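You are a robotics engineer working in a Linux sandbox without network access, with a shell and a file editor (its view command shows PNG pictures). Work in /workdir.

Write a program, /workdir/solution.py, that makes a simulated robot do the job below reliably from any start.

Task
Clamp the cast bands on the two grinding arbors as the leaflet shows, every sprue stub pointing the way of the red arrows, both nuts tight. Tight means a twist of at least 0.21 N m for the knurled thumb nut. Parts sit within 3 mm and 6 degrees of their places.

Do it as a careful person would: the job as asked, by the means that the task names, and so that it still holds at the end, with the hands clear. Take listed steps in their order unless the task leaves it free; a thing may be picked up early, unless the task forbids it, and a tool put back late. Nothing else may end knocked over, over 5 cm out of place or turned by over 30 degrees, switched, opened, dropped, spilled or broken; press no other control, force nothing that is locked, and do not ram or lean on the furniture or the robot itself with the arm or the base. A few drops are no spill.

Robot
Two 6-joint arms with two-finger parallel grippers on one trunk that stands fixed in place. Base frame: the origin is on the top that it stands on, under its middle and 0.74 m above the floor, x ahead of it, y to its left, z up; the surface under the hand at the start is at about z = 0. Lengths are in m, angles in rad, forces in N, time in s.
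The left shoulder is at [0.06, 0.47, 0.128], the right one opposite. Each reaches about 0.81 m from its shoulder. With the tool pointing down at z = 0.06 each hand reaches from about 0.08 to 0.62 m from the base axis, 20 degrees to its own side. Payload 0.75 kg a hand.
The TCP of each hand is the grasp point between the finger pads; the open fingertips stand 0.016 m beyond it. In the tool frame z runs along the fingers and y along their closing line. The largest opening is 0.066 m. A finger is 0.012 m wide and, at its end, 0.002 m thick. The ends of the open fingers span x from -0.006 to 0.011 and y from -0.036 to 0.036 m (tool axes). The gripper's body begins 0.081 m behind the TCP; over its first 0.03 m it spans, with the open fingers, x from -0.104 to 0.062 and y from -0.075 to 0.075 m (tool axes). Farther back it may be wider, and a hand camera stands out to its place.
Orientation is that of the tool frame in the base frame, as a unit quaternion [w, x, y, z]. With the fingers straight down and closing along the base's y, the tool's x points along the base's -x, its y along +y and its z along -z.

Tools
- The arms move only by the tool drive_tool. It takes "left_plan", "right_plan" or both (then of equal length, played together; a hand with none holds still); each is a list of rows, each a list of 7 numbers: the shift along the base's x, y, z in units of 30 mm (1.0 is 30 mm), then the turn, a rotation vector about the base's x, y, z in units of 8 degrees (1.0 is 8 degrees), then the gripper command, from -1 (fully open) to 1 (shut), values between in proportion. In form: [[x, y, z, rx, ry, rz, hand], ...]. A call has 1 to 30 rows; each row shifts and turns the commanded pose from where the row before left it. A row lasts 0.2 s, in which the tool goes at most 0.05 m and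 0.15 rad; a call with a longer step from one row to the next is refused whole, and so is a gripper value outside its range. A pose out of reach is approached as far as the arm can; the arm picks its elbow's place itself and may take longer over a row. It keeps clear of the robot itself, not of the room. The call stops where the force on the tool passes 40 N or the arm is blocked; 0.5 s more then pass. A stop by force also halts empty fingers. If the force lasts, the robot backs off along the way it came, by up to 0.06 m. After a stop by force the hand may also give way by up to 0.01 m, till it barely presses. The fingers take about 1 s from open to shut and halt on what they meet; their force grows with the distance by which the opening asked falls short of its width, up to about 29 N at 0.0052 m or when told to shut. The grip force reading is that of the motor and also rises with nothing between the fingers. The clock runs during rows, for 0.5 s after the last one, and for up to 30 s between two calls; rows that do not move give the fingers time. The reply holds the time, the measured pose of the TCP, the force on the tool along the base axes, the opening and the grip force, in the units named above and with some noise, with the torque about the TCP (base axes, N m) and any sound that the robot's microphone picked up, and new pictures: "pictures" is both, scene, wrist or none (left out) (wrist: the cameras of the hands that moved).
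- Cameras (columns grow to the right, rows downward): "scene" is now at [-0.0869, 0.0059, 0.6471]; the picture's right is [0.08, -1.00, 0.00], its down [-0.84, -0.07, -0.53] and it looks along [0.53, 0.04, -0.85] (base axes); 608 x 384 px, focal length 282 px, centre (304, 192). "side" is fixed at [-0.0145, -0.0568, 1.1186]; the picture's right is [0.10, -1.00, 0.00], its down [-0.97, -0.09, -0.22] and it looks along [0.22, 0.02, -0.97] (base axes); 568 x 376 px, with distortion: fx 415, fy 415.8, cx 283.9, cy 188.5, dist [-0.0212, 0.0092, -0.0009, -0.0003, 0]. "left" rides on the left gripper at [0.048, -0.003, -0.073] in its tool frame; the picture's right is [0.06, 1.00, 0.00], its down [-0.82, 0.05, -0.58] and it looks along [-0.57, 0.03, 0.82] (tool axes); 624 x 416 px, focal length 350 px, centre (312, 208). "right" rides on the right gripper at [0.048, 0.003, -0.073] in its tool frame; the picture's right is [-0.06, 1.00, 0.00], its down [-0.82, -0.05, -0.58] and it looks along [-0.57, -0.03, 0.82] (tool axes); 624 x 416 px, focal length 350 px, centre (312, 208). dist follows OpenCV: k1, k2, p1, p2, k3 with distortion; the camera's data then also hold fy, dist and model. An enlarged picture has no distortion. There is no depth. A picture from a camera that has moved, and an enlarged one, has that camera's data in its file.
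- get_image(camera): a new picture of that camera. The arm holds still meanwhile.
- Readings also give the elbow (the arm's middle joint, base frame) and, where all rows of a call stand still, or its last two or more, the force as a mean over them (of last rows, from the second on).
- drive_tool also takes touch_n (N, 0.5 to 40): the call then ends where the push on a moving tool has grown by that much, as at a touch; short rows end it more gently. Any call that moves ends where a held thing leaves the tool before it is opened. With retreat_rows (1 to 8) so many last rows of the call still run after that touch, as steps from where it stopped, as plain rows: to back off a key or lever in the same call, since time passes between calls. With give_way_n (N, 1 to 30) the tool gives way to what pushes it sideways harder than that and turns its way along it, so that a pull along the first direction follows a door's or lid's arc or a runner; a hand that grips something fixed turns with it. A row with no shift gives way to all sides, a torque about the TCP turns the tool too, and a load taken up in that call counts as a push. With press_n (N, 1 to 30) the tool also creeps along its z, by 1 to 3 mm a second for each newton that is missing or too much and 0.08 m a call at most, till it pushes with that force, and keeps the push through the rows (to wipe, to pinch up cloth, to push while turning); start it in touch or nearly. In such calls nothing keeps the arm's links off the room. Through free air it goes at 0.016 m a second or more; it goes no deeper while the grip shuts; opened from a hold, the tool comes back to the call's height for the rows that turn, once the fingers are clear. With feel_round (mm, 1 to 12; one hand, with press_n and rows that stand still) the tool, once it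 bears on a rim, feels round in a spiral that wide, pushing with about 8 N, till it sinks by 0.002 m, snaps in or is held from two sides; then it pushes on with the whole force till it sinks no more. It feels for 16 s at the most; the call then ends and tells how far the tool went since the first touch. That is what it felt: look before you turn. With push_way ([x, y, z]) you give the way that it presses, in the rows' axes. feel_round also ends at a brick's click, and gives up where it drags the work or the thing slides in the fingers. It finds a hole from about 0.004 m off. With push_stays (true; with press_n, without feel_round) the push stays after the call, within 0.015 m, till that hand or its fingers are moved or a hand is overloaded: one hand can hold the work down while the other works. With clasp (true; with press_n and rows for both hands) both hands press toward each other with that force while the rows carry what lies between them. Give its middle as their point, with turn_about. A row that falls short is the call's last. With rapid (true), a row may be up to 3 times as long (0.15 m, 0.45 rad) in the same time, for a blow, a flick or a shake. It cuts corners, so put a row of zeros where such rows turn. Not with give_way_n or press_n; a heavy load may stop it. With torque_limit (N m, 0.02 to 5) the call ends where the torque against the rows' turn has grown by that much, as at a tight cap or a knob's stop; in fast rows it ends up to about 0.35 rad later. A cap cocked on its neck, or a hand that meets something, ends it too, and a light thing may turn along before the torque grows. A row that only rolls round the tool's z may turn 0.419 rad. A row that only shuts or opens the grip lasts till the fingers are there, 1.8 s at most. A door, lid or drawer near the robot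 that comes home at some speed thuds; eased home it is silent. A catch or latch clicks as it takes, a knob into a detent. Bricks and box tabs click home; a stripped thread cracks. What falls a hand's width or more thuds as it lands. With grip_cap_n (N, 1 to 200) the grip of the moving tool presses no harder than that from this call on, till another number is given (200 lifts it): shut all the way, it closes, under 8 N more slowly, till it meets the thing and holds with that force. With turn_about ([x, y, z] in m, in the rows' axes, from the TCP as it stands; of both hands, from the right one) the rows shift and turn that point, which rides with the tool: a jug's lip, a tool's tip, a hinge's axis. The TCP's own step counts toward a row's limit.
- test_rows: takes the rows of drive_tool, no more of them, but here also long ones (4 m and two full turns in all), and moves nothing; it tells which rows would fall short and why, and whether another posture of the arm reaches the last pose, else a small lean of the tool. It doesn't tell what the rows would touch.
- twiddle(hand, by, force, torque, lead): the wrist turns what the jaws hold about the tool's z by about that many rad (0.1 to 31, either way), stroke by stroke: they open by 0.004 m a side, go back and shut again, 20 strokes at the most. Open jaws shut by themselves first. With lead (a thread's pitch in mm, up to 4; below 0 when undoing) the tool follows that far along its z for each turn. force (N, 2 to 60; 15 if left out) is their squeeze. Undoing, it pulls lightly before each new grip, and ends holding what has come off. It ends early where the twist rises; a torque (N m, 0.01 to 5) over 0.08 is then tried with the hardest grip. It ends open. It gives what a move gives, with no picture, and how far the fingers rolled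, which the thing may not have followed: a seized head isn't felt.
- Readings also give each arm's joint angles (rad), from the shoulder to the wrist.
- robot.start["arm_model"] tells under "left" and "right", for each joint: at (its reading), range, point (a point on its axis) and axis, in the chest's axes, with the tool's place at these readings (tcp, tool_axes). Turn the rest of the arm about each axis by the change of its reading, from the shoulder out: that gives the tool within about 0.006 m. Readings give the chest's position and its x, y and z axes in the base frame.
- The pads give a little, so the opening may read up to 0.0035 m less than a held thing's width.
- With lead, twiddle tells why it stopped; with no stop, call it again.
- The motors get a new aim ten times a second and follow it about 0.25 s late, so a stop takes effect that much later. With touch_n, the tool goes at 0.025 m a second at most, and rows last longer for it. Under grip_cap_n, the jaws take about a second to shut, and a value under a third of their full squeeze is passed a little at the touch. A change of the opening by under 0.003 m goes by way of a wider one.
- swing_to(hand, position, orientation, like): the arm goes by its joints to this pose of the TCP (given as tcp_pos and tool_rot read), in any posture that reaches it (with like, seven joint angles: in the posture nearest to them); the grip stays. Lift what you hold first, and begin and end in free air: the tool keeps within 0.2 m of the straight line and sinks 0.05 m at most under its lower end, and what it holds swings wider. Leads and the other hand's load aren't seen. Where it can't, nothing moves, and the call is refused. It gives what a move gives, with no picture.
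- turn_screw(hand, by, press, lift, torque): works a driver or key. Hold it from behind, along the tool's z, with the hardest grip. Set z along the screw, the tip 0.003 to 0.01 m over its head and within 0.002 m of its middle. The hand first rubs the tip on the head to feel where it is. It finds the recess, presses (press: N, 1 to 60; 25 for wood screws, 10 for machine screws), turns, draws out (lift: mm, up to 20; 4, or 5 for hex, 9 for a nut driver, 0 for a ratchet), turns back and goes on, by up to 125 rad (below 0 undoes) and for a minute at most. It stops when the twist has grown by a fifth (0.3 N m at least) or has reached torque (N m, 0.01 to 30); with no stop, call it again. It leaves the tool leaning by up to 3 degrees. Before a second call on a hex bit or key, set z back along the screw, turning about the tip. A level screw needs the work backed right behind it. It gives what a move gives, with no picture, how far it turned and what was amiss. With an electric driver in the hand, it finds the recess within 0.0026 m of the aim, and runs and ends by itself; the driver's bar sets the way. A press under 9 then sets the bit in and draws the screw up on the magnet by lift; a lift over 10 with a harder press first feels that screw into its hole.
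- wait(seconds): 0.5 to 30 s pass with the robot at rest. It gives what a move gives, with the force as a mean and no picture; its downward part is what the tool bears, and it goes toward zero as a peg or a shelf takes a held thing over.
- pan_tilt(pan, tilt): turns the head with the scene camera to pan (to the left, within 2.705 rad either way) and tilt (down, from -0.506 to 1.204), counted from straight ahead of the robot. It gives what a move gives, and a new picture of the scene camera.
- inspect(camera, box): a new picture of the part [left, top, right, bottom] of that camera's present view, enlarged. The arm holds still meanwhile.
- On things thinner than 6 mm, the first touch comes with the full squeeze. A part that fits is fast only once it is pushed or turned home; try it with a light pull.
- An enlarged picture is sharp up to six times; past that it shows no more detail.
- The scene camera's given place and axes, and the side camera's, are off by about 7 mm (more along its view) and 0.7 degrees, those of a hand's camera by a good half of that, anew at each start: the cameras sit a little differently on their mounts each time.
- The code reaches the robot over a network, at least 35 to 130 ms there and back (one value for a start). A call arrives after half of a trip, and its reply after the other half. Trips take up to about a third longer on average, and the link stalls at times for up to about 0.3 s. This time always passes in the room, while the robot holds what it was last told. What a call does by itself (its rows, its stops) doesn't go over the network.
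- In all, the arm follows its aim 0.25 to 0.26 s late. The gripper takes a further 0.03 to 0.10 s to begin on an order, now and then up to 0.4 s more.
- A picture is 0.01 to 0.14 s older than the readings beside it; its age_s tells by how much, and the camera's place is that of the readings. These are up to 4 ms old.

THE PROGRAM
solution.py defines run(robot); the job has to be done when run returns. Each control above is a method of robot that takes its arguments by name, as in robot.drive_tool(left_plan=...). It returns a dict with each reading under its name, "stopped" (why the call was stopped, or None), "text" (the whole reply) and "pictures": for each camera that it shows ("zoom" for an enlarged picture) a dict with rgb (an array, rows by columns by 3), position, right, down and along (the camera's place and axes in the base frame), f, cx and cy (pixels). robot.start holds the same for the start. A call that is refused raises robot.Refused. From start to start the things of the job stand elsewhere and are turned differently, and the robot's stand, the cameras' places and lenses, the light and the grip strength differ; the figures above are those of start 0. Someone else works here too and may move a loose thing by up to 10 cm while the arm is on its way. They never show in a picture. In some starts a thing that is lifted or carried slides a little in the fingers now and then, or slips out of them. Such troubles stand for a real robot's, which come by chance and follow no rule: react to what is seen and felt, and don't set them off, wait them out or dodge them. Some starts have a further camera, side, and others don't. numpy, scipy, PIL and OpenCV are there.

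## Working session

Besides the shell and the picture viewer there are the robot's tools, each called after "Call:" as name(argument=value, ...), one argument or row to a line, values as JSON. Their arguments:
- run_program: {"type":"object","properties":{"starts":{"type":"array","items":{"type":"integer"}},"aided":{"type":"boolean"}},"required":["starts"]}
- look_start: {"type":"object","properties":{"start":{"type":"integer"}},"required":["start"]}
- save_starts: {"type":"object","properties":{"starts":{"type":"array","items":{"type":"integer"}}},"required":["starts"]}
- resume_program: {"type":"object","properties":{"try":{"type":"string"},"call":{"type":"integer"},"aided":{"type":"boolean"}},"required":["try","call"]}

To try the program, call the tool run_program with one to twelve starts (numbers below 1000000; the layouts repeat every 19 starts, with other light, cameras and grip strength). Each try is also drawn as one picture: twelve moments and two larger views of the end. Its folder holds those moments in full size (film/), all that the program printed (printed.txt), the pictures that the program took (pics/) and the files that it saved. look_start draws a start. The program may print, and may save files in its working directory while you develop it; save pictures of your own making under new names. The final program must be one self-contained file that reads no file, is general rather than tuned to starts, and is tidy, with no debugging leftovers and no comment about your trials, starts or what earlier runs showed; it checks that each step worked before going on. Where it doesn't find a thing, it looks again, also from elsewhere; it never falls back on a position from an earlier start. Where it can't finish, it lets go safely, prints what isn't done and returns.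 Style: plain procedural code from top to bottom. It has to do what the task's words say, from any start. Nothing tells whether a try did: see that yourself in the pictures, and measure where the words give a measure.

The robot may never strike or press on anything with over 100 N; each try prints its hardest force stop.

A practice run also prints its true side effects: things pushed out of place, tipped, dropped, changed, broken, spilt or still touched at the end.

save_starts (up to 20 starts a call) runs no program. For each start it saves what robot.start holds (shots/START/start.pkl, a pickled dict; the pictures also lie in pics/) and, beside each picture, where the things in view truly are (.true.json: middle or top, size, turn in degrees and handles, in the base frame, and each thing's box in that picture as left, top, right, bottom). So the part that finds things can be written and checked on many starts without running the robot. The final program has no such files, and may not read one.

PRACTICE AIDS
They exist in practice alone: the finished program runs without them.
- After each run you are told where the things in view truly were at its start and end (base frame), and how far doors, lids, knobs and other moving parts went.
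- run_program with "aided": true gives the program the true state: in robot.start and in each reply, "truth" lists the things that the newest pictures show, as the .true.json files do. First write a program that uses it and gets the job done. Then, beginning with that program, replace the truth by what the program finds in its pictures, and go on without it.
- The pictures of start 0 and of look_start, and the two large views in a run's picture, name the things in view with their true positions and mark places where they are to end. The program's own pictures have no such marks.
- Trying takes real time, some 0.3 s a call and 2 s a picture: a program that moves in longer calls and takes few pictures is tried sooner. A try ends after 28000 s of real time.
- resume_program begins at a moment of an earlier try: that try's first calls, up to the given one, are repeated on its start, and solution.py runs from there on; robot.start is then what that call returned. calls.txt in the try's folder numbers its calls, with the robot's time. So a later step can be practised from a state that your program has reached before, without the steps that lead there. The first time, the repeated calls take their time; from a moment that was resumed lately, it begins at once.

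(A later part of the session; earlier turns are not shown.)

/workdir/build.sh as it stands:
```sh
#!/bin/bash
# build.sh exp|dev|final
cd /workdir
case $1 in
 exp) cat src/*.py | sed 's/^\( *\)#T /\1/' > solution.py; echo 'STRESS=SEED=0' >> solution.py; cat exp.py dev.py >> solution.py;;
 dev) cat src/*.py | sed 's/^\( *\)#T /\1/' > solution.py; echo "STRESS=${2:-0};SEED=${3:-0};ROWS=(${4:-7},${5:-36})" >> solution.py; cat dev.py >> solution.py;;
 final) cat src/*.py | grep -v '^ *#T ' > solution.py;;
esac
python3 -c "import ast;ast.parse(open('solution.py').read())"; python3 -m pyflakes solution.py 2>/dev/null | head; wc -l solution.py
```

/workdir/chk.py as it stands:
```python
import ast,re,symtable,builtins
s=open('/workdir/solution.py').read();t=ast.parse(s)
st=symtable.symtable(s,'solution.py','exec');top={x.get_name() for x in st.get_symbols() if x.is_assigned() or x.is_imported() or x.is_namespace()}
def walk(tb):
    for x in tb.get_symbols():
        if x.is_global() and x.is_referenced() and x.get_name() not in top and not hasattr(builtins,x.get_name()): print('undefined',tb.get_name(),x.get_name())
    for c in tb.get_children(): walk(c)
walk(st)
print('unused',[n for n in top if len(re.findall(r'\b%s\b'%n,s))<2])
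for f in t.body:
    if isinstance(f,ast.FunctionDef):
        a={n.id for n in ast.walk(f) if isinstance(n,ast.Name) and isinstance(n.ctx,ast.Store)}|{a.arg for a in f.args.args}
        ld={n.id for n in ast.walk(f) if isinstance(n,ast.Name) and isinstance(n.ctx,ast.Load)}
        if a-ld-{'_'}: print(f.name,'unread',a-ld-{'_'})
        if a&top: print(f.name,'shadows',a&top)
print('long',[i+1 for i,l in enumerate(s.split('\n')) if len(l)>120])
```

Call:
run_program(
  starts=[76,77,79,80,82,83,84,85,89,90,92,93],
)

```text
start 76: the program ran to its end; ended at 1004 s after 680 calls; force stops 0; side effects: none; picture: runs/030_start76/film.png
truly, at the start (base frame, m): cast rose gold band middle [0.169, 0.377, 0.024], turned -57.0 degrees; blue spacer middle [0.161, 0.324, 0.024], turned 150.0 degrees; cast rose gold band middle [0.154, 0.271, 0.024], turned 97.0 degrees; small clamp collar middle [0.227, 0.371, 0.028], turned -32.0 degrees; cast yellow gold band middle [0.222, 0.317, 0.024], turned 21.0 degrees; black spacer middle [0.213, 0.262, 0.024], turned 174.0 degrees; cast yellow gold band middle [0.267, -0.106, 0.024], turned 64.0 degrees; black spacer middle [0.25, -0.16, 0.024], turned 11.0 degrees; cast yellow gold band middle [0.233, -0.214, 0.024], turned -142.0 degrees; blue spacer middle [0.323, -0.124, 0.024], turned -65.0 degrees; cast rose gold band middle [0.307, -0.179, 0.024], turned -118.0 degrees; large clamp collar middle [0.292, -0.23, 0.028], turned 89.0 degrees; orange bridge bar middle [0.327, 0.179, 0.018], turned -91.0 degrees; knurled thumb nut middle [0.326, 0.052, 0.008], turned -29.0 degrees; knurled thumb nut middle [0.133, -0.158, 0.008], turned -95.0 degrees; left ring board middle [0.19, 0.32, 0.012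], turned -97.0 degrees
truly, at the end (base frame, m): cast rose gold band middle [0.216, 0.107, 0.042], turned 179.0 degrees; blue spacer middle [0.218, 0.023, 0.048], turned 150.0 degrees; cast rose gold band middle [0.216, 0.107, 0.054], turned -179.0 degrees; small clamp collar middle [0.218, 0.107, 0.064], turned -35.0 degrees; cast yellow gold band middle [0.216, 0.023, 0.029], turned 180.0 degrees; black spacer middle [0.218, 0.107, 0.035], turned 176.0 degrees; cast yellow gold band middle [0.216, 0.023, 0.054], turned -180.0 degrees; black spacer middle [0.218, 0.107, 0.048], turned 1.0 degrees; cast yellow gold band middle [0.216, 0.023, 0.041], turned -179.0 degrees; blue spacer middle [0.218, 0.023, 0.035], turned -67.0 degrees; cast rose gold band middle [0.216, 0.107, 0.029], turned -179.0 degrees; large clamp collar middle [0.218, 0.023, 0.064], turned 88.0 degrees; orange bridge bar middle [0.219, 0.065, 0.075], turned -89.0 degrees; knurled thumb nut middle [0.218, 0.023, 0.087], turned -148.0 degrees; knurled thumb nut middle [0.218, 0.107, 0.087], turned 158.0 degrees; left ring board middle [0.19, 0.32, 0.012], turned -97.0 degrees
The left nut is tight: 0.32 N m.
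The right nut is tight: 0.33 N m.

start 77: the program ran to its end; ended at 976 s after 672 calls; force stops 0; side effects: none; picture: runs/030_start77/film.png
truly, at the start (base frame, m): cast rose gold band middle [0.128, 0.192, 0.024], turned -17.0 degrees; blue spacer middle [0.156, 0.146, 0.024], turned -170.0 degrees; cast rose gold band middle [0.185, 0.102, 0.024], turned 137.0 degrees; small clamp collar middle [0.176, 0.225, 0.028], turned 8.0 degrees; cast yellow gold band middle [0.207, 0.181, 0.024], turned 61.0 degrees; black spacer middle [0.237, 0.134, 0.024], turned -146.0 degrees; cast yellow gold band middle [0.312, -0.19, 0.024], turned 58.0 degrees; black spacer middle [0.29, -0.242, 0.024], turned 5.0 degrees; cast yellow gold band middle [0.268, -0.294, 0.024], turned -148.0 degrees; blue spacer middle [0.367, -0.214, 0.024], turned -71.0 degrees; cast rose gold band middle [0.345, -0.267, 0.024], turned -124.0 degrees; large clamp collar middle [0.325, -0.316, 0.028], turned 83.0 degrees; orange bridge bar middle [0.385, -0.035, 0.018], turned -99.0 degrees; knurled thumb nut middle [0.357, 0.168, 0.008], turned 74.0 degrees; knurled thumb nut middle [0.058, -0.237, 0.008], turned -17.0 degrees; right ring board middle [0.318, -0.254, 0.012], turned -112.0 degrees
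truly, at the end (base frame, m): cast rose gold band middle [0.266, 0.007, 0.041], turned 180.0 degrees; blue spacer middle [0.268, -0.077, 0.048], turned -159.0 degrees; cast rose gold band middle [0.266, 0.007, 0.054], turned -179.0 degrees; small clamp collar middle [0.268, 0.007, 0.064], turned 8.0 degrees; cast yellow gold band middle [0.266, -0.077, 0.041], turned 180.0 degrees; black spacer middle [0.268, 0.007, 0.035], turned -146.0 degrees; cast yellow gold band middle [0.266, -0.077, 0.029], turned 179.0 degrees; black spacer middle [0.268, 0.007, 0.048], turned 5.0 degrees; cast yellow gold band middle [0.266, -0.077, 0.054], turned -179.0 degrees; blue spacer middle [0.268, -0.077, 0.035], turned -71.0 degrees; cast rose gold band middle [0.266, 0.007, 0.029], turned 180.0 degrees; large clamp collar middle [0.268, -0.077, 0.064], turned 83.0 degrees; orange bridge bar middle [0.267, -0.036, 0.075], turned -90.0 degrees; knurled thumb nut middle [0.268, -0.077, 0.087], turned 88.0 degrees; knurled thumb nut middle [0.268, 0.007, 0.087], turned -178.0 degrees; right ring board middle [0.317, -0.255, 0.012], turned -112.0 degrees
The left nut is tight: 0.35 N m.
The right nut is tight: 0.34 N m.

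start 79: the program ran to its end; ended at 931 s after 627 calls; force stops 0; side effects: none; picture: runs/030_start79/film.png
truly, at the start (base frame, m): cast rose gold band middle [0.097, 0.247, 0.024], turned -83.0 degrees; blue spacer middle [0.067, 0.203, 0.024], turned 124.0 degrees; cast rose gold band middle [0.038, 0.159, 0.024], turned 71.0 degrees; small clamp collar middle [0.147, 0.217, 0.028], turned -58.0 degrees; cast yellow gold band middle [0.119, 0.17, 0.024], turned -5.0 degrees; black spacer middle [0.088, 0.124, 0.024], turned 148.0 degrees; cast yellow gold band middle [0.244, -0.146, 0.024], turned 60.0 degrees; black spacer middle [0.224, -0.2, 0.024], turned 7.0 degrees; cast yellow gold band middle [0.203, -0.253, 0.024], turned -146.0 degrees; blue spacer middle [0.299, -0.169, 0.024], turned -69.0 degrees; cast rose gold band middle [0.279, -0.223, 0.024], turned -122.0 degrees; large clamp collar middle [0.261, -0.272, 0.028], turned 85.0 degrees; orange bridge bar middle [0.316, 0.01, 0.018], turned -103.0 degrees; knurled thumb nut middle [0.284, 0.175, 0.008], turned 136.0 degrees; knurled thumb nut middle [0.087, -0.256, 0.008], turned 70.0 degrees; leaflet middle [0.502, -0.01, 0.133], turned -97.0 degrees
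truly, at the end (base frame, m): cast rose gold band middle [0.216, 0.057, 0.042], turned -177.0 degrees; blue spacer middle [0.218, -0.027, 0.048], turned 124.0 degrees; cast rose gold band middle [0.216, 0.057, 0.054], turned 179.0 degrees; small clamp collar middle [0.218, 0.057, 0.064], turned -58.0 degrees; cast yellow gold band middle [0.216, -0.027, 0.041], turned -179.0 degrees; black spacer middle [0.218, 0.057, 0.048], turned 147.0 degrees; cast yellow gold band middle [0.216, -0.027, 0.054], turned -179.0 degrees; black spacer middle [0.218, 0.057, 0.035], turned 6.0 degrees; cast yellow gold band middle [0.216, -0.027, 0.029], turned -179.0 degrees; blue spacer middle [0.218, -0.027, 0.035], turned -69.0 degrees; cast rose gold band middle [0.216, 0.057, 0.029], turned 180.0 degrees; large clamp collar middle [0.218, -0.027, 0.064], turned 83.0 degrees; orange bridge bar middle [0.218, 0.015, 0.075], turned -89.0 degrees; knurled thumb nut middle [0.218, -0.027, 0.087], turned 132.0 degrees; knurled thumb nut middle [0.218, 0.057, 0.087], turned -30.0 degrees; right ring board middle [0.251, -0.212, 0.012], turned -110.0 degrees
The left nut is tight: 0.32 N m.
The right nut is tight: 0.33 N m.

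start 80: the program ran to its end; ended at 1008 s after 710 calls; force stops 0; side effects: none; picture: runs/030_start80/film.png
truly, at the start (base frame, m): cast rose gold band middle [0.26, 0.198, 0.024], turned -54.0 degrees; blue spacer middle [0.255, 0.145, 0.024], turned 153.0 degrees; cast rose gold band middle [0.251, 0.092, 0.024], turned 100.0 degrees; small clamp collar middle [0.319, 0.196, 0.028], turned -29.0 degrees; cast yellow gold band middle [0.317, 0.142, 0.024], turned 24.0 degrees; black spacer middle [0.311, 0.086, 0.024], turned 177.0 degrees; cast yellow gold band middle [0.119, -0.116, 0.024], turned 64.0 degrees; black spacer middle [0.103, -0.171, 0.024], turned 11.0 degrees; cast yellow gold band middle [0.086, -0.225, 0.024], turned -142.0 degrees; blue spacer middle [0.176, -0.134, 0.024], turned -65.0 degrees; cast rose gold band middle [0.16, -0.189, 0.024], turned -118.0 degrees; large clamp collar middle [0.146, -0.24, 0.028], turned 89.0 degrees; orange bridge bar middle [0.42, -0.043, 0.018], turned -84.0 degrees; knurled thumb nut middle [0.278, -0.16, 0.008], turned -41.0 degrees; knurled thumb nut middle [0.425, -0.229, 0.008], turned 17.0 degrees; left ring board middle [0.285, 0.143, 0.012], turned -94.0 degrees
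truly, at the end (base frame, m): cast rose gold band middle [0.265, 0.007, 0.041], turned -178.0 degrees; blue spacer middle [0.268, -0.077, 0.035], turned 157.0 degrees; cast rose gold band middle [0.266, 0.007, 0.029], turned -180.0 degrees; small clamp collar middle [0.268, 0.007, 0.064], turned -30.0 degrees; cast yellow gold band middle [0.266, -0.077, 0.029], turned 180.0 degrees; black spacer middle [0.268, 0.007, 0.035], turned 179.0 degrees; cast yellow gold band middle [0.266, -0.077, 0.041], turned -180.0 degrees; black spacer middle [0.268, 0.007, 0.048], turned 1.0 degrees; cast yellow gold band middle [0.266, -0.077, 0.054], turned -180.0 degrees; blue spacer middle [0.268, -0.077, 0.048], turned -74.0 degrees; cast rose gold band middle [0.265, 0.007, 0.054], turned 180.0 degrees; large clamp collar middle [0.268, -0.077, 0.064], turned 89.0 degrees; orange bridge bar middle [0.268, -0.034, 0.075], turned -90.0 degrees; knurled thumb nut middle [0.268, 0.007, 0.087], turned -93.0 degrees; knurled thumb nut middle [0.268, -0.077, 0.087], turned 137.0 degrees; left ring board middle [0.285, 0.143, 0.012], turned -94.0 degrees
The left nut is tight: 0.32 N m.
The right nut is tight: 0.33 N m.

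start 82: the program ran to its end; ended at 1024 s after 660 calls; force stops 0; side effects: none; picture: runs/030_start82/film.png
truly, at the start (base frame, m): cast rose gold band middle [0.24, 0.285, 0.024], turned -48.0 degrees; blue spacer middle [0.241, 0.231, 0.024], turned 159.0 degrees; cast rose gold band middle [0.242, 0.178, 0.024], turned 106.0 degrees; small clamp collar middle [0.299, 0.288, 0.028], turned -23.0 degrees; cast yellow gold band middle [0.302, 0.234, 0.024], turned 30.0 degrees; black spacer middle [0.302, 0.178, 0.024], turned -177.0 degrees; cast yellow gold band middle [0.133, -0.111, 0.024], turned 101.0 degrees; black spacer middle [0.153, -0.164, 0.024], turned 48.0 degrees; cast yellow gold band middle [0.171, -0.218, 0.024], turned -105.0 degrees; blue spacer middle [0.189, -0.091, 0.024], turned -28.0 degrees; cast rose gold band middle [0.209, -0.145, 0.024], turned -81.0 degrees; large clamp collar middle [0.228, -0.194, 0.028], turned 126.0 degrees; orange bridge bar middle [0.368, -0.082, 0.018], turned -88.0 degrees; knurled thumb nut middle [0.172, 0.272, 0.008], turned 141.0 degrees; knurled thumb nut middle [0.322, -0.206, 0.008], turned -105.0 degrees; wooden rest middle [0.368, -0.082, 0.007], turned -88.0 degrees
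truly, at the end (base frame, m): cast rose gold band middle [0.266, 0.057, 0.029], turned -180.0 degrees; blue spacer middle [0.268, -0.027, 0.048], turned 159.0 degrees; cast rose gold band middle [0.266, 0.057, 0.041], turned 180.0 degrees; small clamp collar middle [0.268, 0.057, 0.064], turned -24.0 degrees; cast yellow gold band middle [0.266, -0.027, 0.029], turned -179.0 degrees; black spacer middle [0.268, 0.057, 0.035], turned -179.0 degrees; cast yellow gold band middle [0.266, -0.027, 0.041], turned 180.0 degrees; black spacer middle [0.268, 0.057, 0.048], turned 28.0 degrees; cast yellow gold band middle [0.266, -0.027, 0.054], turned -180.0 degrees; blue spacer middle [0.268, -0.027, 0.035], turned 1.0 degrees; cast rose gold band middle [0.266, 0.057, 0.054], turned 180.0 degrees; large clamp collar middle [0.268, -0.027, 0.064], turned 126.0 degrees; orange bridge bar middle [0.267, 0.014, 0.075], turned -90.0 degrees; knurled thumb nut middle [0.268, 0.057, 0.087], turned 176.0 degrees; knurled thumb nut middle [0.268, -0.027, 0.087], turned 157.0 degrees; left ring board middle [0.271, 0.233, 0.012], turned -88.0 degrees
The left nut is tight: 0.40 N m.
The right nut is tight: 0.32 N m.

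start 83: the program ran to its end; ended at 1044 s after 715 calls; force stops 0; side effects: none; picture: runs/030_start83/film.png
truly, at the start (base frame, m): cast rose gold band middle [0.156, 0.189, 0.024], turned -60.0 degrees; blue spacer middle [0.145, 0.137, 0.024], turned 147.0 degrees; cast rose gold band middle [0.135, 0.085, 0.024], turned 94.0 degrees; small clamp collar middle [0.213, 0.18, 0.028], turned -35.0 degrees; cast yellow gold band middle [0.206, 0.127, 0.024], turned 18.0 degrees; black spacer middle [0.194, 0.072, 0.024], turned 171.0 degrees; cast yellow gold band middle [0.28, -0.25, 0.024], turned 111.0 degrees; black spacer middle [0.308, -0.299, 0.024], turned 58.0 degrees; cast yellow gold band middle [0.336, -0.349, 0.024], turned -95.0 degrees; blue spacer middle [0.332, -0.221, 0.024], turned -18.0 degrees; cast rose gold band middle [0.361, -0.271, 0.024], turned -71.0 degrees; large clamp collar middle [0.388, -0.316, 0.028], turned 136.0 degrees; orange bridge bar middle [0.396, -0.054, 0.018], turned -96.0 degrees; knurled thumb nut middle [0.322, -0.036, 0.008], turned -157.0 degrees; knurled thumb nut middle [0.368, 0.08, 0.008], turned -127.0 degrees; right ring board middle [0.334, -0.284, 0.012], turned -59.0 degrees
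truly, at the end (base frame, m): cast rose gold band middle [0.266, 0.007, 0.041], turned 178.0 degrees; blue spacer middle [0.268, -0.077, 0.048], turned -164.0 degrees; cast rose gold band middle [0.266, 0.007, 0.054], turned 179.0 degrees; small clamp collar middle [0.268, 0.007, 0.064], turned -34.0 degrees; cast yellow gold band middle [0.266, -0.077, 0.029], turned 180.0 degrees; black spacer middle [0.268, 0.007, 0.048], turned 173.0 degrees; cast yellow gold band middle [0.266, -0.077, 0.054], turned 179.0 degrees; black spacer middle [0.268, 0.007, 0.035], turned 75.0 degrees; cast yellow gold band middle [0.266, -0.077, 0.041], turned -180.0 degrees; blue spacer middle [0.268, -0.077, 0.035], turned -19.0 degrees; cast rose gold band middle [0.266, 0.007, 0.029], turned -180.0 degrees; large clamp collar middle [0.268, -0.077, 0.064], turned 137.0 degrees; orange bridge bar middle [0.267, -0.036, 0.075], turned -90.0 degrees; knurled thumb nut middle [0.268, 0.007, 0.087], turned 9.0 degrees; knurled thumb nut middle [0.268, -0.077, 0.087], turned -163.0 degrees; right ring board middle [0.332, -0.286, 0.012], turned -60.0 degrees
The left nut is tight: 0.32 N m.
The right nut is tight: 0.33 N m.

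start 84: the program ran to its end; ended at 998 s after 700 calls; force stops 0; side effects: none; picture: runs/030_start84/film.png
truly, at the start (base frame, m): cast rose gold band middle [0.298, 0.232, 0.024], turned -51.0 degrees; blue spacer middle [0.295, 0.179, 0.024], turned 156.0 degrees; cast rose gold band middle [0.294, 0.126, 0.024], turned 103.0 degrees; small clamp collar middle [0.356, 0.233, 0.028], turned -26.0 degrees; cast yellow gold band middle [0.357, 0.179, 0.024], turned 27.0 degrees; black spacer middle [0.355, 0.123, 0.024], turned -180.0 degrees; cast yellow gold band middle [0.244, -0.134, 0.024], turned 44.0 degrees; black spacer middle [0.211, -0.18, 0.024], turned -9.0 degrees; cast yellow gold band middle [0.177, -0.226, 0.024], turned -162.0 degrees; blue spacer middle [0.292, -0.171, 0.024], turned -85.0 degrees; cast rose gold band middle [0.258, -0.217, 0.024], turned -138.0 degrees; large clamp collar middle [0.227, -0.26, 0.028], turned 69.0 degrees; orange bridge bar middle [0.304, 0.005, 0.018], turned -94.0 degrees; knurled thumb nut middle [0.171, 0.304, 0.008], turned 155.0 degrees; knurled thumb nut middle [0.028, -0.102, 0.008], turned 11.0 degrees; wooden rest middle [0.304, 0.005, 0.007], turned -94.0 degrees
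truly, at the end (base frame, m): cast rose gold band middle [0.216, 0.057, 0.029], turned -179.0 degrees; blue spacer middle [0.218, -0.027, 0.048], turned 156.0 degrees; cast rose gold band middle [0.216, 0.057, 0.041], turned -180.0 degrees; small clamp collar middle [0.218, 0.057, 0.064], turned -38.0 degrees; cast yellow gold band middle [0.216, -0.027, 0.029], turned -179.0 degrees; black spacer middle [0.218, 0.057, 0.048], turned -163.0 degrees; cast yellow gold band middle [0.216, -0.027, 0.041], turned -179.0 degrees; black spacer middle [0.218, 0.057, 0.035], turned -17.0 degrees; cast yellow gold band middle [0.216, -0.027, 0.054], turned -178.0 degrees; blue spacer middle [0.218, -0.027, 0.035], turned -83.0 degrees; cast rose gold band middle [0.216, 0.057, 0.054], turned -180.0 degrees; large clamp collar middle [0.218, -0.027, 0.064], turned 71.0 degrees; orange bridge bar middle [0.217, 0.015, 0.075], turned -90.0 degrees; knurled thumb nut middle [0.218, -0.027, 0.087], turned 75.0 degrees; knurled thumb nut middle [0.218, 0.057, 0.087], turned 151.0 degrees; right ring board middle [0.235, -0.199, 0.012], turned -126.0 degrees
The left nut is tight: 0.34 N m.
The right nut is tight: 0.34 N m.

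start 85: the program ran to its end; ended at 923 s after 609 calls; force stops 0; side effects: none; picture: runs/030_start85/film.png
truly, at the start (base frame, m): cast rose gold band middle [0.115, 0.273, 0.024], turned -74.0 degrees; blue spacer middle [0.091, 0.225, 0.024], turned 133.0 degrees; cast rose gold band middle [0.069, 0.177, 0.024], turned 80.0 degrees; small clamp collar middle [0.169, 0.25, 0.028], turned -49.0 degrees; cast yellow gold band middle [0.148, 0.2, 0.024], turned 4.0 degrees; black spacer middle [0.124, 0.15, 0.024], turned 157.0 degrees; cast yellow gold band middle [0.164, -0.129, 0.024], turned 42.0 degrees; black spacer middle [0.129, -0.174, 0.024], turned -11.0 degrees; cast yellow gold band middle [0.093, -0.219, 0.024], turned -164.0 degrees; blue spacer middle [0.21, -0.167, 0.024], turned -87.0 degrees; cast rose gold band middle [0.174, -0.212, 0.024], turned -140.0 degrees; large clamp collar middle [0.143, -0.255, 0.028], turned 67.0 degrees; orange bridge bar middle [0.29, 0.005, 0.018], turned -90.0 degrees; knurled thumb nut middle [0.252, 0.124, 0.008], turned -137.0 degrees; knurled thumb nut middle [0.228, 0.048, 0.008], turned 170.0 degrees; wooden rest middle [0.29, 0.005, 0.007], turned -90.0 degrees
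truly, at the end (base frame, m): cast rose gold band middle [0.166, 0.057, 0.041], turned -180.0 degrees; blue spacer middle [0.168, -0.027, 0.048], turned 121.0 degrees; cast rose gold band middle [0.166, 0.057, 0.054], turned 179.0 degrees; small clamp collar middle [0.168, 0.057, 0.064], turned -48.0 degrees; cast yellow gold band middle [0.166, -0.027, 0.041], turned -180.0 degrees; black spacer middle [0.168, 0.057, 0.048], turned 156.0 degrees; cast yellow gold band middle [0.166, -0.027, 0.054], turned -180.0 degrees; black spacer middle [0.168, 0.057, 0.035], turned -12.0 degrees; cast yellow gold band middle [0.166, -0.027, 0.029], turned -179.0 degrees; blue spacer middle [0.168, -0.027, 0.035], turned -86.0 degrees; cast rose gold band middle [0.166, 0.057, 0.029], turned -180.0 degrees; large clamp collar middle [0.168, -0.027, 0.064], turned 69.0 degrees; orange bridge bar middle [0.167, 0.016, 0.075], turned -90.0 degrees; knurled thumb nut middle [0.168, -0.027, 0.087], turned -57.0 degrees; knurled thumb nut middle [0.168, 0.057, 0.087], turned 170.0 degrees; right ring board middle [0.152, -0.193, 0.012], turned -127.0 degrees
The left nut is tight: 0.36 N m.
The right nut is tight: 0.34 N m.

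start 89: the program ran to its end; ended at 990 s after 697 calls; force stops 0; side effects: none; picture: runs/030_start89/film.png
truly, at the start (base frame, m): cast rose gold band middle [0.254, 0.195, 0.024], turned -45.0 degrees; blue spacer middle [0.258, 0.142, 0.024], turned 162.0 degrees; cast rose gold band middle [0.262, 0.089, 0.024], turned 109.0 degrees; small clamp collar middle [0.313, 0.202, 0.028], turned -20.0 degrees; cast yellow gold band middle [0.319, 0.148, 0.024], turned 33.0 degrees; black spacer middle [0.323, 0.092, 0.024], turned -174.0 degrees; cast yellow gold band middle [0.174, -0.246, 0.024], turned 104.0 degrees; black spacer middle [0.197, -0.298, 0.024], turned 51.0 degrees; cast yellow gold band middle [0.219, -0.35, 0.024], turned -102.0 degrees; blue spacer middle [0.229, -0.223, 0.024], turned -25.0 degrees; cast rose gold band middle [0.252, -0.276, 0.024], turned -78.0 degrees; large clamp collar middle [0.274, -0.324, 0.028], turned 129.0 degrees; orange bridge bar middle [0.363, -0.08, 0.018], turned -101.0 degrees; knurled thumb nut middle [0.422, -0.183, 0.008], turned -73.0 degrees; knurled thumb nut middle [0.37, -0.302, 0.008], turned -144.0 degrees; left ring board middle [0.288, 0.145, 0.012], turned -85.0 degrees
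truly, at the end (base frame, m): cast rose gold band middle [0.266, 0.007, 0.029], turned 180.0 degrees; blue spacer middle [0.268, -0.077, 0.048], turned 138.0 degrees; cast rose gold band middle [0.266, 0.007, 0.041], turned -180.0 degrees; small clamp collar middle [0.268, 0.007, 0.063], turned -20.0 degrees; cast yellow gold band middle [0.266, -0.077, 0.029], turned -178.0 degrees; black spacer middle [0.268, 0.007, 0.047], turned -175.0 degrees; cast yellow gold band middle [0.266, -0.077, 0.054], turned -180.0 degrees; black spacer middle [0.268, 0.007, 0.035], turned 81.0 degrees; cast yellow gold band middle [0.266, -0.077, 0.041], turned 180.0 degrees; blue spacer middle [0.268, -0.077, 0.035], turned -4.0 degrees; cast rose gold band middle [0.266, 0.007, 0.053], turned -180.0 degrees; large clamp collar middle [0.268, -0.077, 0.064], turned 130.0 degrees; orange bridge bar middle [0.267, -0.035, 0.075], turned -91.0 degrees; knurled thumb nut middle [0.268, -0.077, 0.087], turned 8.0 degrees; knurled thumb nut middle [0.268, 0.007, 0.086], turned -109.0 degrees; right ring board middle [0.224, -0.286, 0.012], turned -66.0 degrees
The left nut is tight: 0.32 N m.
The right nut is tight: 0.33 N m.

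start 90: the program ran to its end; ended at 1105 s after 706 calls; force stops 0; side effects: none; picture: runs/030_start90/film.png
truly, at the start (base frame, m): cast rose gold band middle [0.193, 0.2, 0.024], turned -23.0 degrees; blue spacer middle [0.216, 0.151, 0.024], turned -176.0 degrees; cast rose gold band middle [0.239, 0.104, 0.024], turned 131.0 degrees; small clamp collar middle [0.244, 0.227, 0.028], turned 2.0 degrees; cast yellow gold band middle [0.27, 0.18, 0.024], turned 55.0 degrees; black spacer middle [0.294, 0.129, 0.024], turned -152.0 degrees; cast yellow gold band middle [0.169, -0.208, 0.024], turned 88.0 degrees; black spacer middle [0.176, -0.264, 0.024], turned 35.0 degrees; cast yellow gold band middle [0.182, -0.321, 0.024], turned -118.0 degrees; blue spacer middle [0.228, -0.202, 0.024], turned -41.0 degrees; cast rose gold band middle [0.235, -0.258, 0.024], turned -94.0 degrees; large clamp collar middle [0.243, -0.311, 0.028], turned 113.0 degrees; orange bridge bar middle [0.249, -0.063, 0.018], turned -67.0 degrees; knurled thumb nut middle [0.062, 0.128, 0.008], turned 172.0 degrees; knurled thumb nut middle [0.316, -0.257, 0.008], turned 126.0 degrees; leaflet middle [0.47, -0.03, 0.133], turned -89.0 degrees
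truly, at the end (base frame, m): cast rose gold band middle [0.166, 0.007, 0.054], turned -180.0 degrees; blue spacer middle [0.168, -0.077, 0.035], turned 113.0 degrees; cast rose gold band middle [0.166, 0.007, 0.029], turned 180.0 degrees; small clamp collar middle [0.168, 0.007, 0.064], turned 2.0 degrees; cast yellow gold band middle [0.166, -0.077, 0.029], turned -180.0 degrees; black spacer middle [0.168, 0.007, 0.035], turned -103.0 degrees; cast yellow gold band middle [0.166, -0.077, 0.053], turned -179.0 degrees; black spacer middle [0.168, 0.007, 0.048], turned 66.0 degrees; cast yellow gold band middle [0.166, -0.077, 0.041], turned -179.0 degrees; blue spacer middle [0.168, -0.077, 0.047], turned -41.0 degrees; cast rose gold band middle [0.166, 0.007, 0.041], turned -180.0 degrees; large clamp collar middle [0.169, -0.077, 0.064], turned 109.0 degrees; orange bridge bar middle [0.168, -0.035, 0.075], turned -89.0 degrees; knurled thumb nut middle [0.168, 0.007, 0.087], turned -134.0 degrees; knurled thumb nut middle [0.168, -0.077, 0.086], turned -30.0 degrees; right ring board middle [0.205, -0.262, 0.012], turned -83.0 degrees
The left nut is tight: 0.31 N m.
The right nut is tight: 0.39 N m.

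start 92: the program ran to its end; ended at 1180 s after 804 calls; force stops 0; side effects: none; picture: runs/030_start92/film.png
truly, at the start (base frame, m): cast rose gold band middle [0.043, 0.214, 0.024], turned -37.0 degrees; blue spacer middle [0.054, 0.162, 0.024], turned 170.0 degrees; cast rose gold band middle [0.066, 0.11, 0.024], turned 117.0 degrees; small clamp collar middle [0.1, 0.229, 0.028], turned -12.0 degrees; cast yellow gold band middle [0.114, 0.177, 0.024], turned 41.0 degrees; black spacer middle [0.126, 0.122, 0.024], turned -166.0 degrees; cast yellow gold band middle [0.121, -0.216, 0.024], turned 90.0 degrees; black spacer middle [0.13, -0.272, 0.024], turned 37.0 degrees; cast yellow gold band middle [0.138, -0.328, 0.024], turned -116.0 degrees; blue spacer middle [0.18, -0.208, 0.024], turned -39.0 degrees; cast rose gold band middle [0.189, -0.264, 0.024], turned -92.0 degrees; large clamp collar middle [0.198, -0.316, 0.028], turned 115.0 degrees; orange bridge bar middle [0.286, 0.053, 0.018], turned -92.0 degrees; knurled thumb nut middle [0.244, 0.284, 0.008], turned -12.0 degrees; knurled thumb nut middle [0.244, -0.1, 0.008], turned -82.0 degrees; leaflet middle [0.469, -0.001, 0.133], turned -91.0 degrees
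truly, at the end (base frame, m): cast rose gold band middle [0.166, 0.007, 0.029], turned 180.0 degrees; blue spacer middle [0.168, -0.077, 0.035], turned -145.0 degrees; cast rose gold band middle [0.166, 0.007, 0.054], turned -179.0 degrees; small clamp collar middle [0.168, 0.007, 0.064], turned -10.0 degrees; cast yellow gold band middle [0.166, -0.077, 0.029], turned 179.0 degrees; black spacer middle [0.168, 0.007, 0.048], turned -166.0 degrees; cast yellow gold band middle [0.166, -0.077, 0.054], turned -179.0 degrees; black spacer middle [0.168, 0.007, 0.035], turned 73.0 degrees; cast yellow gold band middle [0.166, -0.077, 0.041], turned -178.0 degrees; blue spacer middle [0.168, -0.077, 0.048], turned -35.0 degrees; cast rose gold band middle [0.166, 0.007, 0.042], turned -179.0 degrees; large clamp collar middle [0.168, -0.077, 0.064], turned 111.0 degrees; orange bridge bar middle [0.169, -0.035, 0.075], turned -90.0 degrees; knurled thumb nut middle [0.168, -0.077, 0.087], turned -89.0 degrees; knurled thumb nut middle [0.168, 0.007, 0.087], turned -24.0 degrees; right ring board middle [0.159, -0.268, 0.012], turned -81.0 degrees
The left nut is tight: 0.32 N m.
The right nut is tight: 0.31 N m.

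start 93: the program ran to its end; ended at 973 s after 659 calls; force stops 0; side effects: none; picture: runs/030_start93/film.png
truly, at the start (base frame, m): cast rose gold band middle [0.163, 0.212, 0.024], turned -56.0 degrees; blue spacer middle [0.156, 0.159, 0.024], turned 151.0 degrees; cast rose gold band middle [0.15, 0.107, 0.024], turned 98.0 degrees; small clamp collar middle [0.222, 0.207, 0.028], turned -31.0 degrees; cast yellow gold band middle [0.218, 0.153, 0.024], turned 22.0 degrees; black spacer middle [0.21, 0.098, 0.024], turned 175.0 degrees; cast yellow gold band middle [0.284, -0.171, 0.024], turned 80.0 degrees; black spacer middle [0.284, -0.228, 0.024], turned 27.0 degrees; cast yellow gold band middle [0.283, -0.285, 0.024], turned -126.0 degrees; blue spacer middle [0.344, -0.173, 0.024], turned -49.0 degrees; cast rose gold band middle [0.344, -0.23, 0.024], turned -102.0 degrees; large clamp collar middle [0.345, -0.283, 0.028], turned 105.0 degrees; orange bridge bar middle [0.351, -0.059, 0.018], turned -89.0 degrees; knurled thumb nut middle [0.409, 0.135, 0.008], turned -101.0 degrees; knurled thumb nut middle [0.201, -0.345, 0.008], turned 174.0 degrees; right ring board middle [0.314, -0.228, 0.012], turned -90.0 degrees
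truly, at the end (base frame, m): cast rose gold band middle [0.266, 0.007, 0.029], turned 180.0 degrees; blue spacer middle [0.268, -0.077, 0.048], turned -171.0 degrees; cast rose gold band middle [0.266, 0.007, 0.054], turned 180.0 degrees; small clamp collar middle [0.268, 0.007, 0.064], turned -34.0 degrees; cast yellow gold band middle [0.266, -0.077, 0.029], turned 180.0 degrees; black spacer middle [0.268, 0.007, 0.048], turned 176.0 degrees; cast yellow gold band middle [0.266, -0.077, 0.054], turned 180.0 degrees; black spacer middle [0.268, 0.007, 0.035], turned 26.0 degrees; cast yellow gold band middle [0.266, -0.077, 0.041], turned -180.0 degrees; blue spacer middle [0.268, -0.077, 0.035], turned -48.0 degrees; cast rose gold band middle [0.266, 0.007, 0.041], turned -180.0 degrees; large clamp collar middle [0.268, -0.077, 0.064], turned 107.0 degrees; orange bridge bar middle [0.267, -0.036, 0.075], turned -90.0 degrees; knurled thumb nut middle [0.268, -0.077, 0.087], turned 6.0 degrees; knurled thumb nut middle [0.268, 0.007, 0.087], turned 19.0 degrees; right ring board middle [0.315, -0.229, 0.012], turned -90.0 degrees
The left nut is tight: 0.33 N m.
The right nut is tight: 0.32 N m.
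```

```bash
cd /workdir; ls runs | tail -13 | tr '\n' ' '; echo; for r in runs/030_*; do echo "$(basename $r) thuds $(grep -c 'thud' $r/trace.txt) jams $(grep -c '^ *JAM' $r/trace.txt) lost $(grep -c '^ *LOST' $r/trace.txt) shoves $(grep -c 'SHOVE' $r/trace.txt) surveys $(grep -c '^ *stock' $r/trace.txt) cracks $(grep -c crack $r/trace.txt)"; done; ./build.sh final; python3 chk.py; grep -n -i -E "open\(|pickle|truth|traceback|\btr\(|keep\(|#T|start [0-9]|trial" solution.py | head; grep -n "print(" solution.py; md5sum solution.py
```

```text
029_start71 030_start76 030_start77 030_start79 030_start80 030_start82 030_start83 030_start84 030_start85 030_start89 030_start90 030_start92 030_start93 
030_start76 thuds 0 jams 3 lost 0 shoves 0 surveys 1 cracks 0
030_start77 thuds 0 jams 0 lost 0 shoves 0 surveys 2 cracks 0
030_start79 thuds 0 jams 1 lost 0 shoves 0 surveys 1 cracks 0
030_start80 thuds 0 jams 6 lost 0 shoves 0 surveys 1 cracks 0
030_start82 thuds 0 jams 0 lost 0 shoves 0 surveys 2 cracks 0
030_start83 thuds 0 jams 1 lost 0 shoves 0 surveys 1 cracks 0
030_start84 thuds 0 jams 0 lost 0 shoves 0 surveys 1 cracks 0
030_start85 thuds 0 jams 2 lost 0 shoves 0 surveys 2 cracks 0
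030_start89 thuds 0 jams 0 lost 0 shoves 0 surveys 1 cracks 0
030_start90 thuds 0 jams 4 lost 0 shoves 0 surveys 2 cracks 0
030_start92 thuds 0 jams 1 lost 0 shoves 0 surveys 2 cracks 0
030_start93 thuds 0 jams 1 lost 0 shoves 0 surveys 2 cracks 0
1851 solution.py
unused []
plan_carry unread {'merit'}
fit_one unread {'attempt'}
long []
1829:        print(f"The {side} nut is tight: {twist:.2f} N m.")
1847:        print(f"Stopped: {trouble}. Not done: {', '.join(shop['needed']) or 'the last check of the nuts'}.")
fd72b3793f97c9e8e6308fe5853893e6  solution.py
```

```bash
cd /workdir; grep -v '^ *#T ' src/b_vision.py | head -300
```

```text
# ---------------------------------------------------------------- pictures

def view_of(picture, gains=1):
    axes = squared_up([picture["right"], picture["down"], picture["along"]])
    return dict(pose=frame(picture["position"], axes), f=picture["f"], rgb=(picture["rgb"] * gains).astype(np.float32),
                centre=np.array([picture["cx"], picture["cy"]]) - 0.5)


def project(view, points):
    local = (np.asarray(points) - view["pose"][:3, 3]) @ view["pose"][:3, :3]
    return local[..., :2] / np.maximum(local[..., 2:], 1e-3) * view["f"] + view["centre"]


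def at_height(view, point, z):
    """Where the line of sight through the point is at height z."""
    eye = view["pose"][:3, 3]
    return eye + (point - eye) * (z - eye[2]) / (point[..., 2:] - eye[2])


def sample(image, pixels):
    pixels = np.asarray(pixels, np.float32)
    return cv2.remap(image, pixels[..., 0], pixels[..., 1], cv2.INTER_LINEAR, borderMode=cv2.BORDER_REPLICATE)


def in_sight(view, pixels):
    height, width = view["rgb"].shape[:2]
    seen = (pixels > 2).all(-1) & (pixels < [width - 3, height - 3]).all(-1)
    if "hidden" in view:
        seen &= sample(view["hidden"], pixels.reshape(len(pixels), -1, 2)).reshape(seen.shape) == 0
    return seen


def grid(centre, half, step, z):
    """Points of a level grid, with x along the rows and y along the columns."""
    xs, ys = (middle + step * np.arange(-round(h / step), round(h / step) + 1) for middle, h in zip(centre, half))
    return np.stack(np.broadcast_arrays(xs[:, None], ys[None, :], z), -1)


def hand_view(arm, picture):
    """A hand camera's picture with the camera's corrected pose, the tool's pose and the fingers masked."""
    view = view_of(picture, arm["gains"])
    view["joints"] = joints_for(arm, view["pose"] @ np.linalg.inv(arm["mount"]), arm["joints"], np.zeros(16))
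    view["tool"] = true_tool(arm, view["joints"], arm["errors"])
    view["pose"] = true_camera(arm, view["joints"], arm["errors"])
    hidden = np.zeros(view["rgb"].shape[:2], np.uint8)
    for corners in finger_corners(arm["gap"]):
        out = np.array([0, np.sign(corners[0, 1]) * 0.1, 0])
        shoulder = corners[1] + 0.6 * (corners[0] - corners[1])
        root = corners[2] + 1.4 * (corners[3] - corners[2])
        polygon = carried(view["tool"], [shoulder + out, shoulder, corners[1], corners[2], root, root + out])
        cv2.fillPoly(hidden, [np.round(project(view, polygon)).astype(np.int32)], 255)
    view["hidden"] = cv2.dilate(hidden, np.ones((2 * round(view["f"] / 150) + 1,) * 2, np.uint8))
    return view


# ---------------------------------------------------------------- outlines, as rows of point and tangent

def line(start, end, count, margin=1.2 * MM):
    start, end = np.array(start, float), np.array(end, float)
    length = np.linalg.norm(end - start)
    along = (end - start) / length
    return np.hstack([start + np.linspace(margin, length - margin, count)[:, None] * along, np.tile(along, (count, 1))])


def arc(centre, radius, middle=0.0, half=np.pi, count=24):
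    angles = middle + half * ((np.arange(count) + 0.5) * 2 / count - 1)
    out = np.c_[np.cos(angles), np.sin(angles), np.zeros(count)]
    return np.hstack([centre + radius * out, np.cross([0, 0, 1], out)])


def finger_corners(gap):
    return [(FINGER + [0, gap / 2, 0]) * [1, side, 1] for side in (-1, 1)]


def finger_outline(gap):
    return np.vstack([line(*ends) for c in finger_corners(gap) for ends in (
        (0.75 * c[0] + 0.25 * c[1], c[1], 16), (c[1], c[2], 8), (c[2], 0.9 * c[3] + 0.1 * c[2], 20))])


def arrow(y):
    half = np.array([[-16, 3.09], [-30.1, 3.09], [-30.1, 9.3], [-42.4, 0]]) * MM
    return np.vstack([half, half[2::-1] * [1, -1]]) + [0, y]


def label():
    return np.array([[-22.05, -22.13], [-40.3, -22.13], [-40.3, 22.13], [-22.05, 22.13]]) * MM


def bar_corners():
    return np.array([[-1, -1], [1, -1], [1, 1], [-1, 1]]) * [BAR_HALF, SHAPES["bar"][0]]


def plate_outline(eye):
    """The printed arrows and label, the far rims of the plate and the flanks of the bare arbors."""
    edges = []
    for corners in (arrow(ARBOR_Y), arrow(-ARBOR_Y), label()):
        for a, b in zip(corners, np.roll(corners, -1, 0)):
            edges.append(line([*a, PLATE_TOP], [*b, PLATE_TOP], min(18, round(apart(a, b) / (1.8 * MM)))))
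    for a, b in zip(RIM, np.roll(RIM, -1, 0)):
        if (eye[:2] - a) @ [b[1] - a[1], a[0] - b[0]] < 0:
            edges.append(line([*a, PLATE_TOP - 1.1 * MM], [*b, PLATE_TOP - 1.1 * MM], 24, 4 * MM))
    for axis, radius in zip(ARBORS[:, :2], (8.04 * MM, 9.8 * MM)):
        for side in (-1, 1):
            angle = heading(eye[:2] - axis) + side * np.arccos(min(0.9, radius / apart(eye, axis)))
            flank = axis + radius * np.array([np.cos(angle), np.sin(angle)])
            edges.append(line([*flank, SEAT + 3 * MM], [*flank, SHANK_TOP - 3 * MM], 10))
    return np.vstack(edges)


def part_outline(kind, eye):
    """The edges of a part that are seen from the eye, in its own frame (origin in the middle of its underside)."""
    outer, bore, height, bulge, curve = SHAPES[kind]
    top = np.array([0, 0, height])
    if kind == "bar":
        corners = bar_corners()
        sides = [line([*a, height], [*b, height], round(apart(a, b) / (3 * MM)), 4 * MM)
                 for a, b in zip(corners, np.roll(corners, -1, 0))]
        return np.vstack(sides + [arc(top + [x, 0, 0], bore) for x in (-ARBOR_Y, ARBOR_Y)])
    if kind == "nut":
        throat = arc(top - [0, 0, COUNTERSINK], bore - COUNTERSINK)
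        return np.vstack([arc(top, outer, count=64), arc(top, bore), throat])
    rim = arc(top / 2, outer, count=72)
    out = rim[:, :3] * [1, 1, 0] / outer
    slope = -((eye - rim[:, :3]) * out).sum(1) / (eye[2] - height / 2)
    size = np.hypot(bulge, curve * slope)
    rim[:, :3] += out * (bulge ** 2 / size - bulge)[:, None]
    rim[:, 2] += np.sign(slope) * (height / 2 - curve) + curve ** 2 * slope / size
    return np.vstack([rim, arc(top - [0, 0, 0.5 * MM], bore, heading(eye), 1.1, 20)])


# ---------------------------------------------------------------- fitting an outline to a picture

def strongest_edges(image, pixels, normals, reach):
    """How far along each normal the strongest edge lies, and whether there is one."""
    steps = np.arange(-reach - 1, reach + 1.01, 0.5)
    profiles = sample(image, pixels[:, None] + normals[:, None] * steps[:, None])
    slope = np.linalg.norm(ndimage.gaussian_filter1d(profiles, 1.5, axis=1, order=1, mode="nearest"), axis=2) * 2
    best = slope[:, 2:-2].argmax(1) + 2
    before, peak, after = (slope[np.arange(len(best)), best + k] for k in (-1, 0, 1))
    shift = steps[best] + 0.5 * np.clip(0.5 * (before - after) / np.minimum(before - 2 * peak + after, -1e-6), -1, 1)
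    return shift, (peak >= np.maximum(before, after)) & (peak > 2.5)


def track(view, outline, pose, spread, reaches, step=np.zeros(6)):
    """Moves a pose with the covariance `spread` till its outline lies on the picture's edges.

    Returns the step, its covariance and the share of the visible outline that found its edge.
    """
    stiffness = np.linalg.inv(spread)
    scale = view["f"] / np.linalg.norm(view["pose"][:3, 3] - pose[:3, 3])
    for reach in np.maximum(np.array(reaches) * MM * scale, 1.5):
        now = nudged(pose, step)
        points = carried(now, outline[:, :3])
        pixels = project(view, points)
        along = project(view, points + 1e-4 * outline[:, 3:] @ now[:3, :3].T) - pixels
        normals = along[:, ::-1] * [-1, 1] / (np.linalg.norm(along, axis=1)[:, None] + 1e-12)
        shift, found = strongest_edges(view["rgb"], pixels, normals, reach)
        seen = in_sight(view, pixels)
        pull = np.stack([((project(view, points + 1e-5 * e) - pixels) * normals).sum(1) / 1e-5 for e in np.eye(3)], 1)
        jacobian = np.hstack([pull, np.cross(points - now[:3, 3], pull)])
        noise, change = max(0.4, reach / 4), np.zeros(6)
        for slack in (3, 2, 1, 1):
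            weights = (seen & found) / (4 * noise ** 2 + (2 * (shift - jacobian @ change) / slack) ** 2)
            firmness = jacobian.T @ (jacobian * weights[:, None]) + stiffness
            change = np.linalg.solve(firmness, jacobian.T @ (weights * shift) - stiffness @ step)
        step = step + change
    fitting = seen & found & (np.abs(shift - jacobian @ change) < max(0.8, 0.2 * MM * scale))
    return step, np.linalg.inv(firmness), fitting.sum() / max(seen.sum(), 0.3 * len(seen))


def variances(shift, lift, tilt, yaw):
    return np.diag(np.array([shift, shift, lift, tilt, tilt, yaw]) ** 2)


def stencils(polygons, step, halo, holes=()):
    """Weights that take the mean within the polygons, and in a halo round them."""
    size = round((np.linalg.norm(np.vstack(polygons), axis=1).max() + halo) / step) + 1
    within = np.zeros((2 * size + 1,) * 2, np.float32)
    for index, corners in enumerate([*polygons, *holes]):
        cv2.fillPoly(within, [np.round(corners[:, ::-1] / step + size).astype(np.int32)], int(index < len(polygons)))
    disc = cv2.getStructuringElement(cv2.MORPH_ELLIPSE, (2 * round(halo / step) + 1,) * 2)
    round_it = cv2.dilate(within, disc) - within
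    return within / within.sum(), round_it / round_it.sum()


def filtered(image, weights):
    return cv2.filter2D(image.astype(np.float32), -1, weights, borderType=cv2.BORDER_CONSTANT)


def stand_out(image, seen, polygons, yaw, step, halo):
    """At each cell of a level picture, how much higher it is within the turned polygons than round them."""
    turned = [corners @ rotation([0, 0, yaw])[:2, :2].T for corners in polygons]
    within, round_it = (filtered(image * seen, weights) / np.maximum(filtered(seen, weights), 0.6)
                        for weights in stencils(turned, step, halo))
    return within - round_it


def best_of(points, yaws, scores):
    turn, *cell = np.unravel_index(np.argmax(scores), np.shape(scores))
    return level([*points[tuple(cell)][:2], 0], yaws[turn]), np.max(scores)


def plate_match(view, around, half, step, yaws):
    """The plate's level pose at which its red arrows and white label match the picture best."""
    points = grid(around, half, step, PLATE_TOP)
    pixels = project(view, points)
    seen = in_sight(view, pixels)
    r, g, b = np.moveaxis(sample(view["rgb"], pixels), -1, 0)
    red = np.clip((r - 1.3 * np.maximum(g, b)) / (r + 10), 0, 0.3) * (b > 0.7 * g)
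    white = np.clip((np.minimum(r, np.minimum(g, b)) - 70) / 150, 0, 0.3)
    scores = np.array([[stand_out(red, seen, [arrow(ARBOR_Y), arrow(-ARBOR_Y)], yaw, step, 8 * MM),
                        stand_out(white, seen, [label()], yaw, step, 8 * MM)] for yaw in yaws])
    return best_of(points, yaws, scores.min(1) + 0.2 * scores.sum(1))[0]


def white_balance(view, plate):
    """Gains that make the plate's label a standard grey."""
    points = carried(plate, grid(label().mean(0), (7 * MM, 20 * MM), MM, PLATE_TOP))
    white = np.percentile(sample(view["rgb"], project(view, points)), 70, axis=(0, 1))
    return 180 / white


# ---------------------------------------------------------------- learning an arm's errors

def evidence_from(view, outline, guesses, reaches, wobble, apparent):
    """A known thing's best fit in a picture. apparent(errors) tells where it would appear with these arm errors."""
    fits = []
    for guess in guesses:
        rough = nudged(guess, track(view, outline, guess, variances(8 * MM, 6 * MM, 0.03, 0.03), reaches)[0])
        step, doubt, support = track(view, outline, rough, variances(0.01, 0.01, 0.1, 0.1), reaches[-2:])
        firmness = np.linalg.inv(doubt + wobble)
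        fits.append(dict(pose=nudged(rough, step), firmness=firmness, support=support, apparent=apparent))
    return max(fits, key=lambda fit: fit["support"])


def plate_evidence(arm, picture, plate, searching):
    view, guesses = hand_view(arm, picture), [plate]
    if searching:
        match = plate_match(view, plate[:3, 3], (0.11, 0.13), MM, heading(plate[:, 0]) + np.arange(-8, 9, 2) * DEGREE)
        middle = np.array([-0.03, 0, PLATE_TOP])
        for z, *tilt in product((0, -6 * MM, 6 * MM), (0, -0.06, 0.06), (0, -0.06, 0.06)):
            axes = rotation([*tilt, 0]) @ match[:3, :3]
            guesses.append(frame(at_height(view, carried(match, middle), PLATE_TOP + z) - axes @ middle, axes))
    return evidence_from(view, plate_outline(carried(np.linalg.inv(guesses[-1]), view["pose"][:3, 3])), guesses,
                         (4, 3, 2, 1.5, 1, 1), variances(0.4 * MM, 0.4 * MM, 0.003, 0.003),
                         lambda errors: view["pose"] @ np.linalg.inv(true_camera(arm, view["joints"], errors)) @ plate)


def finger_evidence(arm, pictures):
    """The fingers stay sharp in the mean of several pictures, while the background blurs."""
    mean = np.mean([one["rgb"] for one in pictures], 0).astype(np.float32)
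    view = dict(view_of(pictures[0]), pose=arm["mount"], rgb=mean)
    guesses = [level(shift) for shift in product((0, -4 * MM, 4 * MM), repeat=3)]
    return evidence_from(view, finger_outline(arm["gap"]), guesses, (5, 4, 3, 2, 1, 0.5, 0.5),
                         variances(0.2 * MM, 0.3 * MM, 0.003, 0.003),
                         lambda errors: arm["mount"] @ np.linalg.inv(nudged(arm["mount"], errors[10:])))


def likeliest_errors(evidence):
    """The arm's errors that explain all the evidence best, and how badly each piece then fits."""
    errors = np.zeros(16)
    for _ in range(4):
        firmness, pull, misfits = np.diag(LEEWAY ** -2), -errors / LEEWAY ** 2, []
        for piece in evidence:
            expected = piece["apparent"](errors)
            changes = [difference(piece["apparent"](errors + 1e-5 * e), expected) for e in np.eye(16)]
            jacobian = np.transpose(changes) / 1e-5
            miss = difference(piece["pose"], expected)
            firmness += jacobian.T @ piece["firmness"] @ jacobian
            pull += jacobian.T @ piece["firmness"] @ miss
            misfits.append(miss @ piece["firmness"] @ miss)
        errors = errors + np.linalg.solve(firmness, pull)
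    return errors, misfits


def learn_errors(arm, pictures, plate):
    """Fits the arm's errors to its fingers and to the plate in these pictures. Gives the pictures that agree."""
    fingers, good = finger_evidence(arm, pictures), []
    for searching in (True, False, False) if fingers["support"] > 0.55 else ():
        good = [dict(plate_evidence(arm, picture, plate, searching), picture=picture) for picture in pictures]
        good = [piece for piece in good if piece["support"] > 0.66]
        while good:
            errors, misfits = likeliest_errors(good + [fingers])
            if max(misfits) < 25:
                arm["errors"] = errors
                break
            good.pop(np.argmax(misfits[:-1]))
    return [piece["picture"] for piece in good]
```

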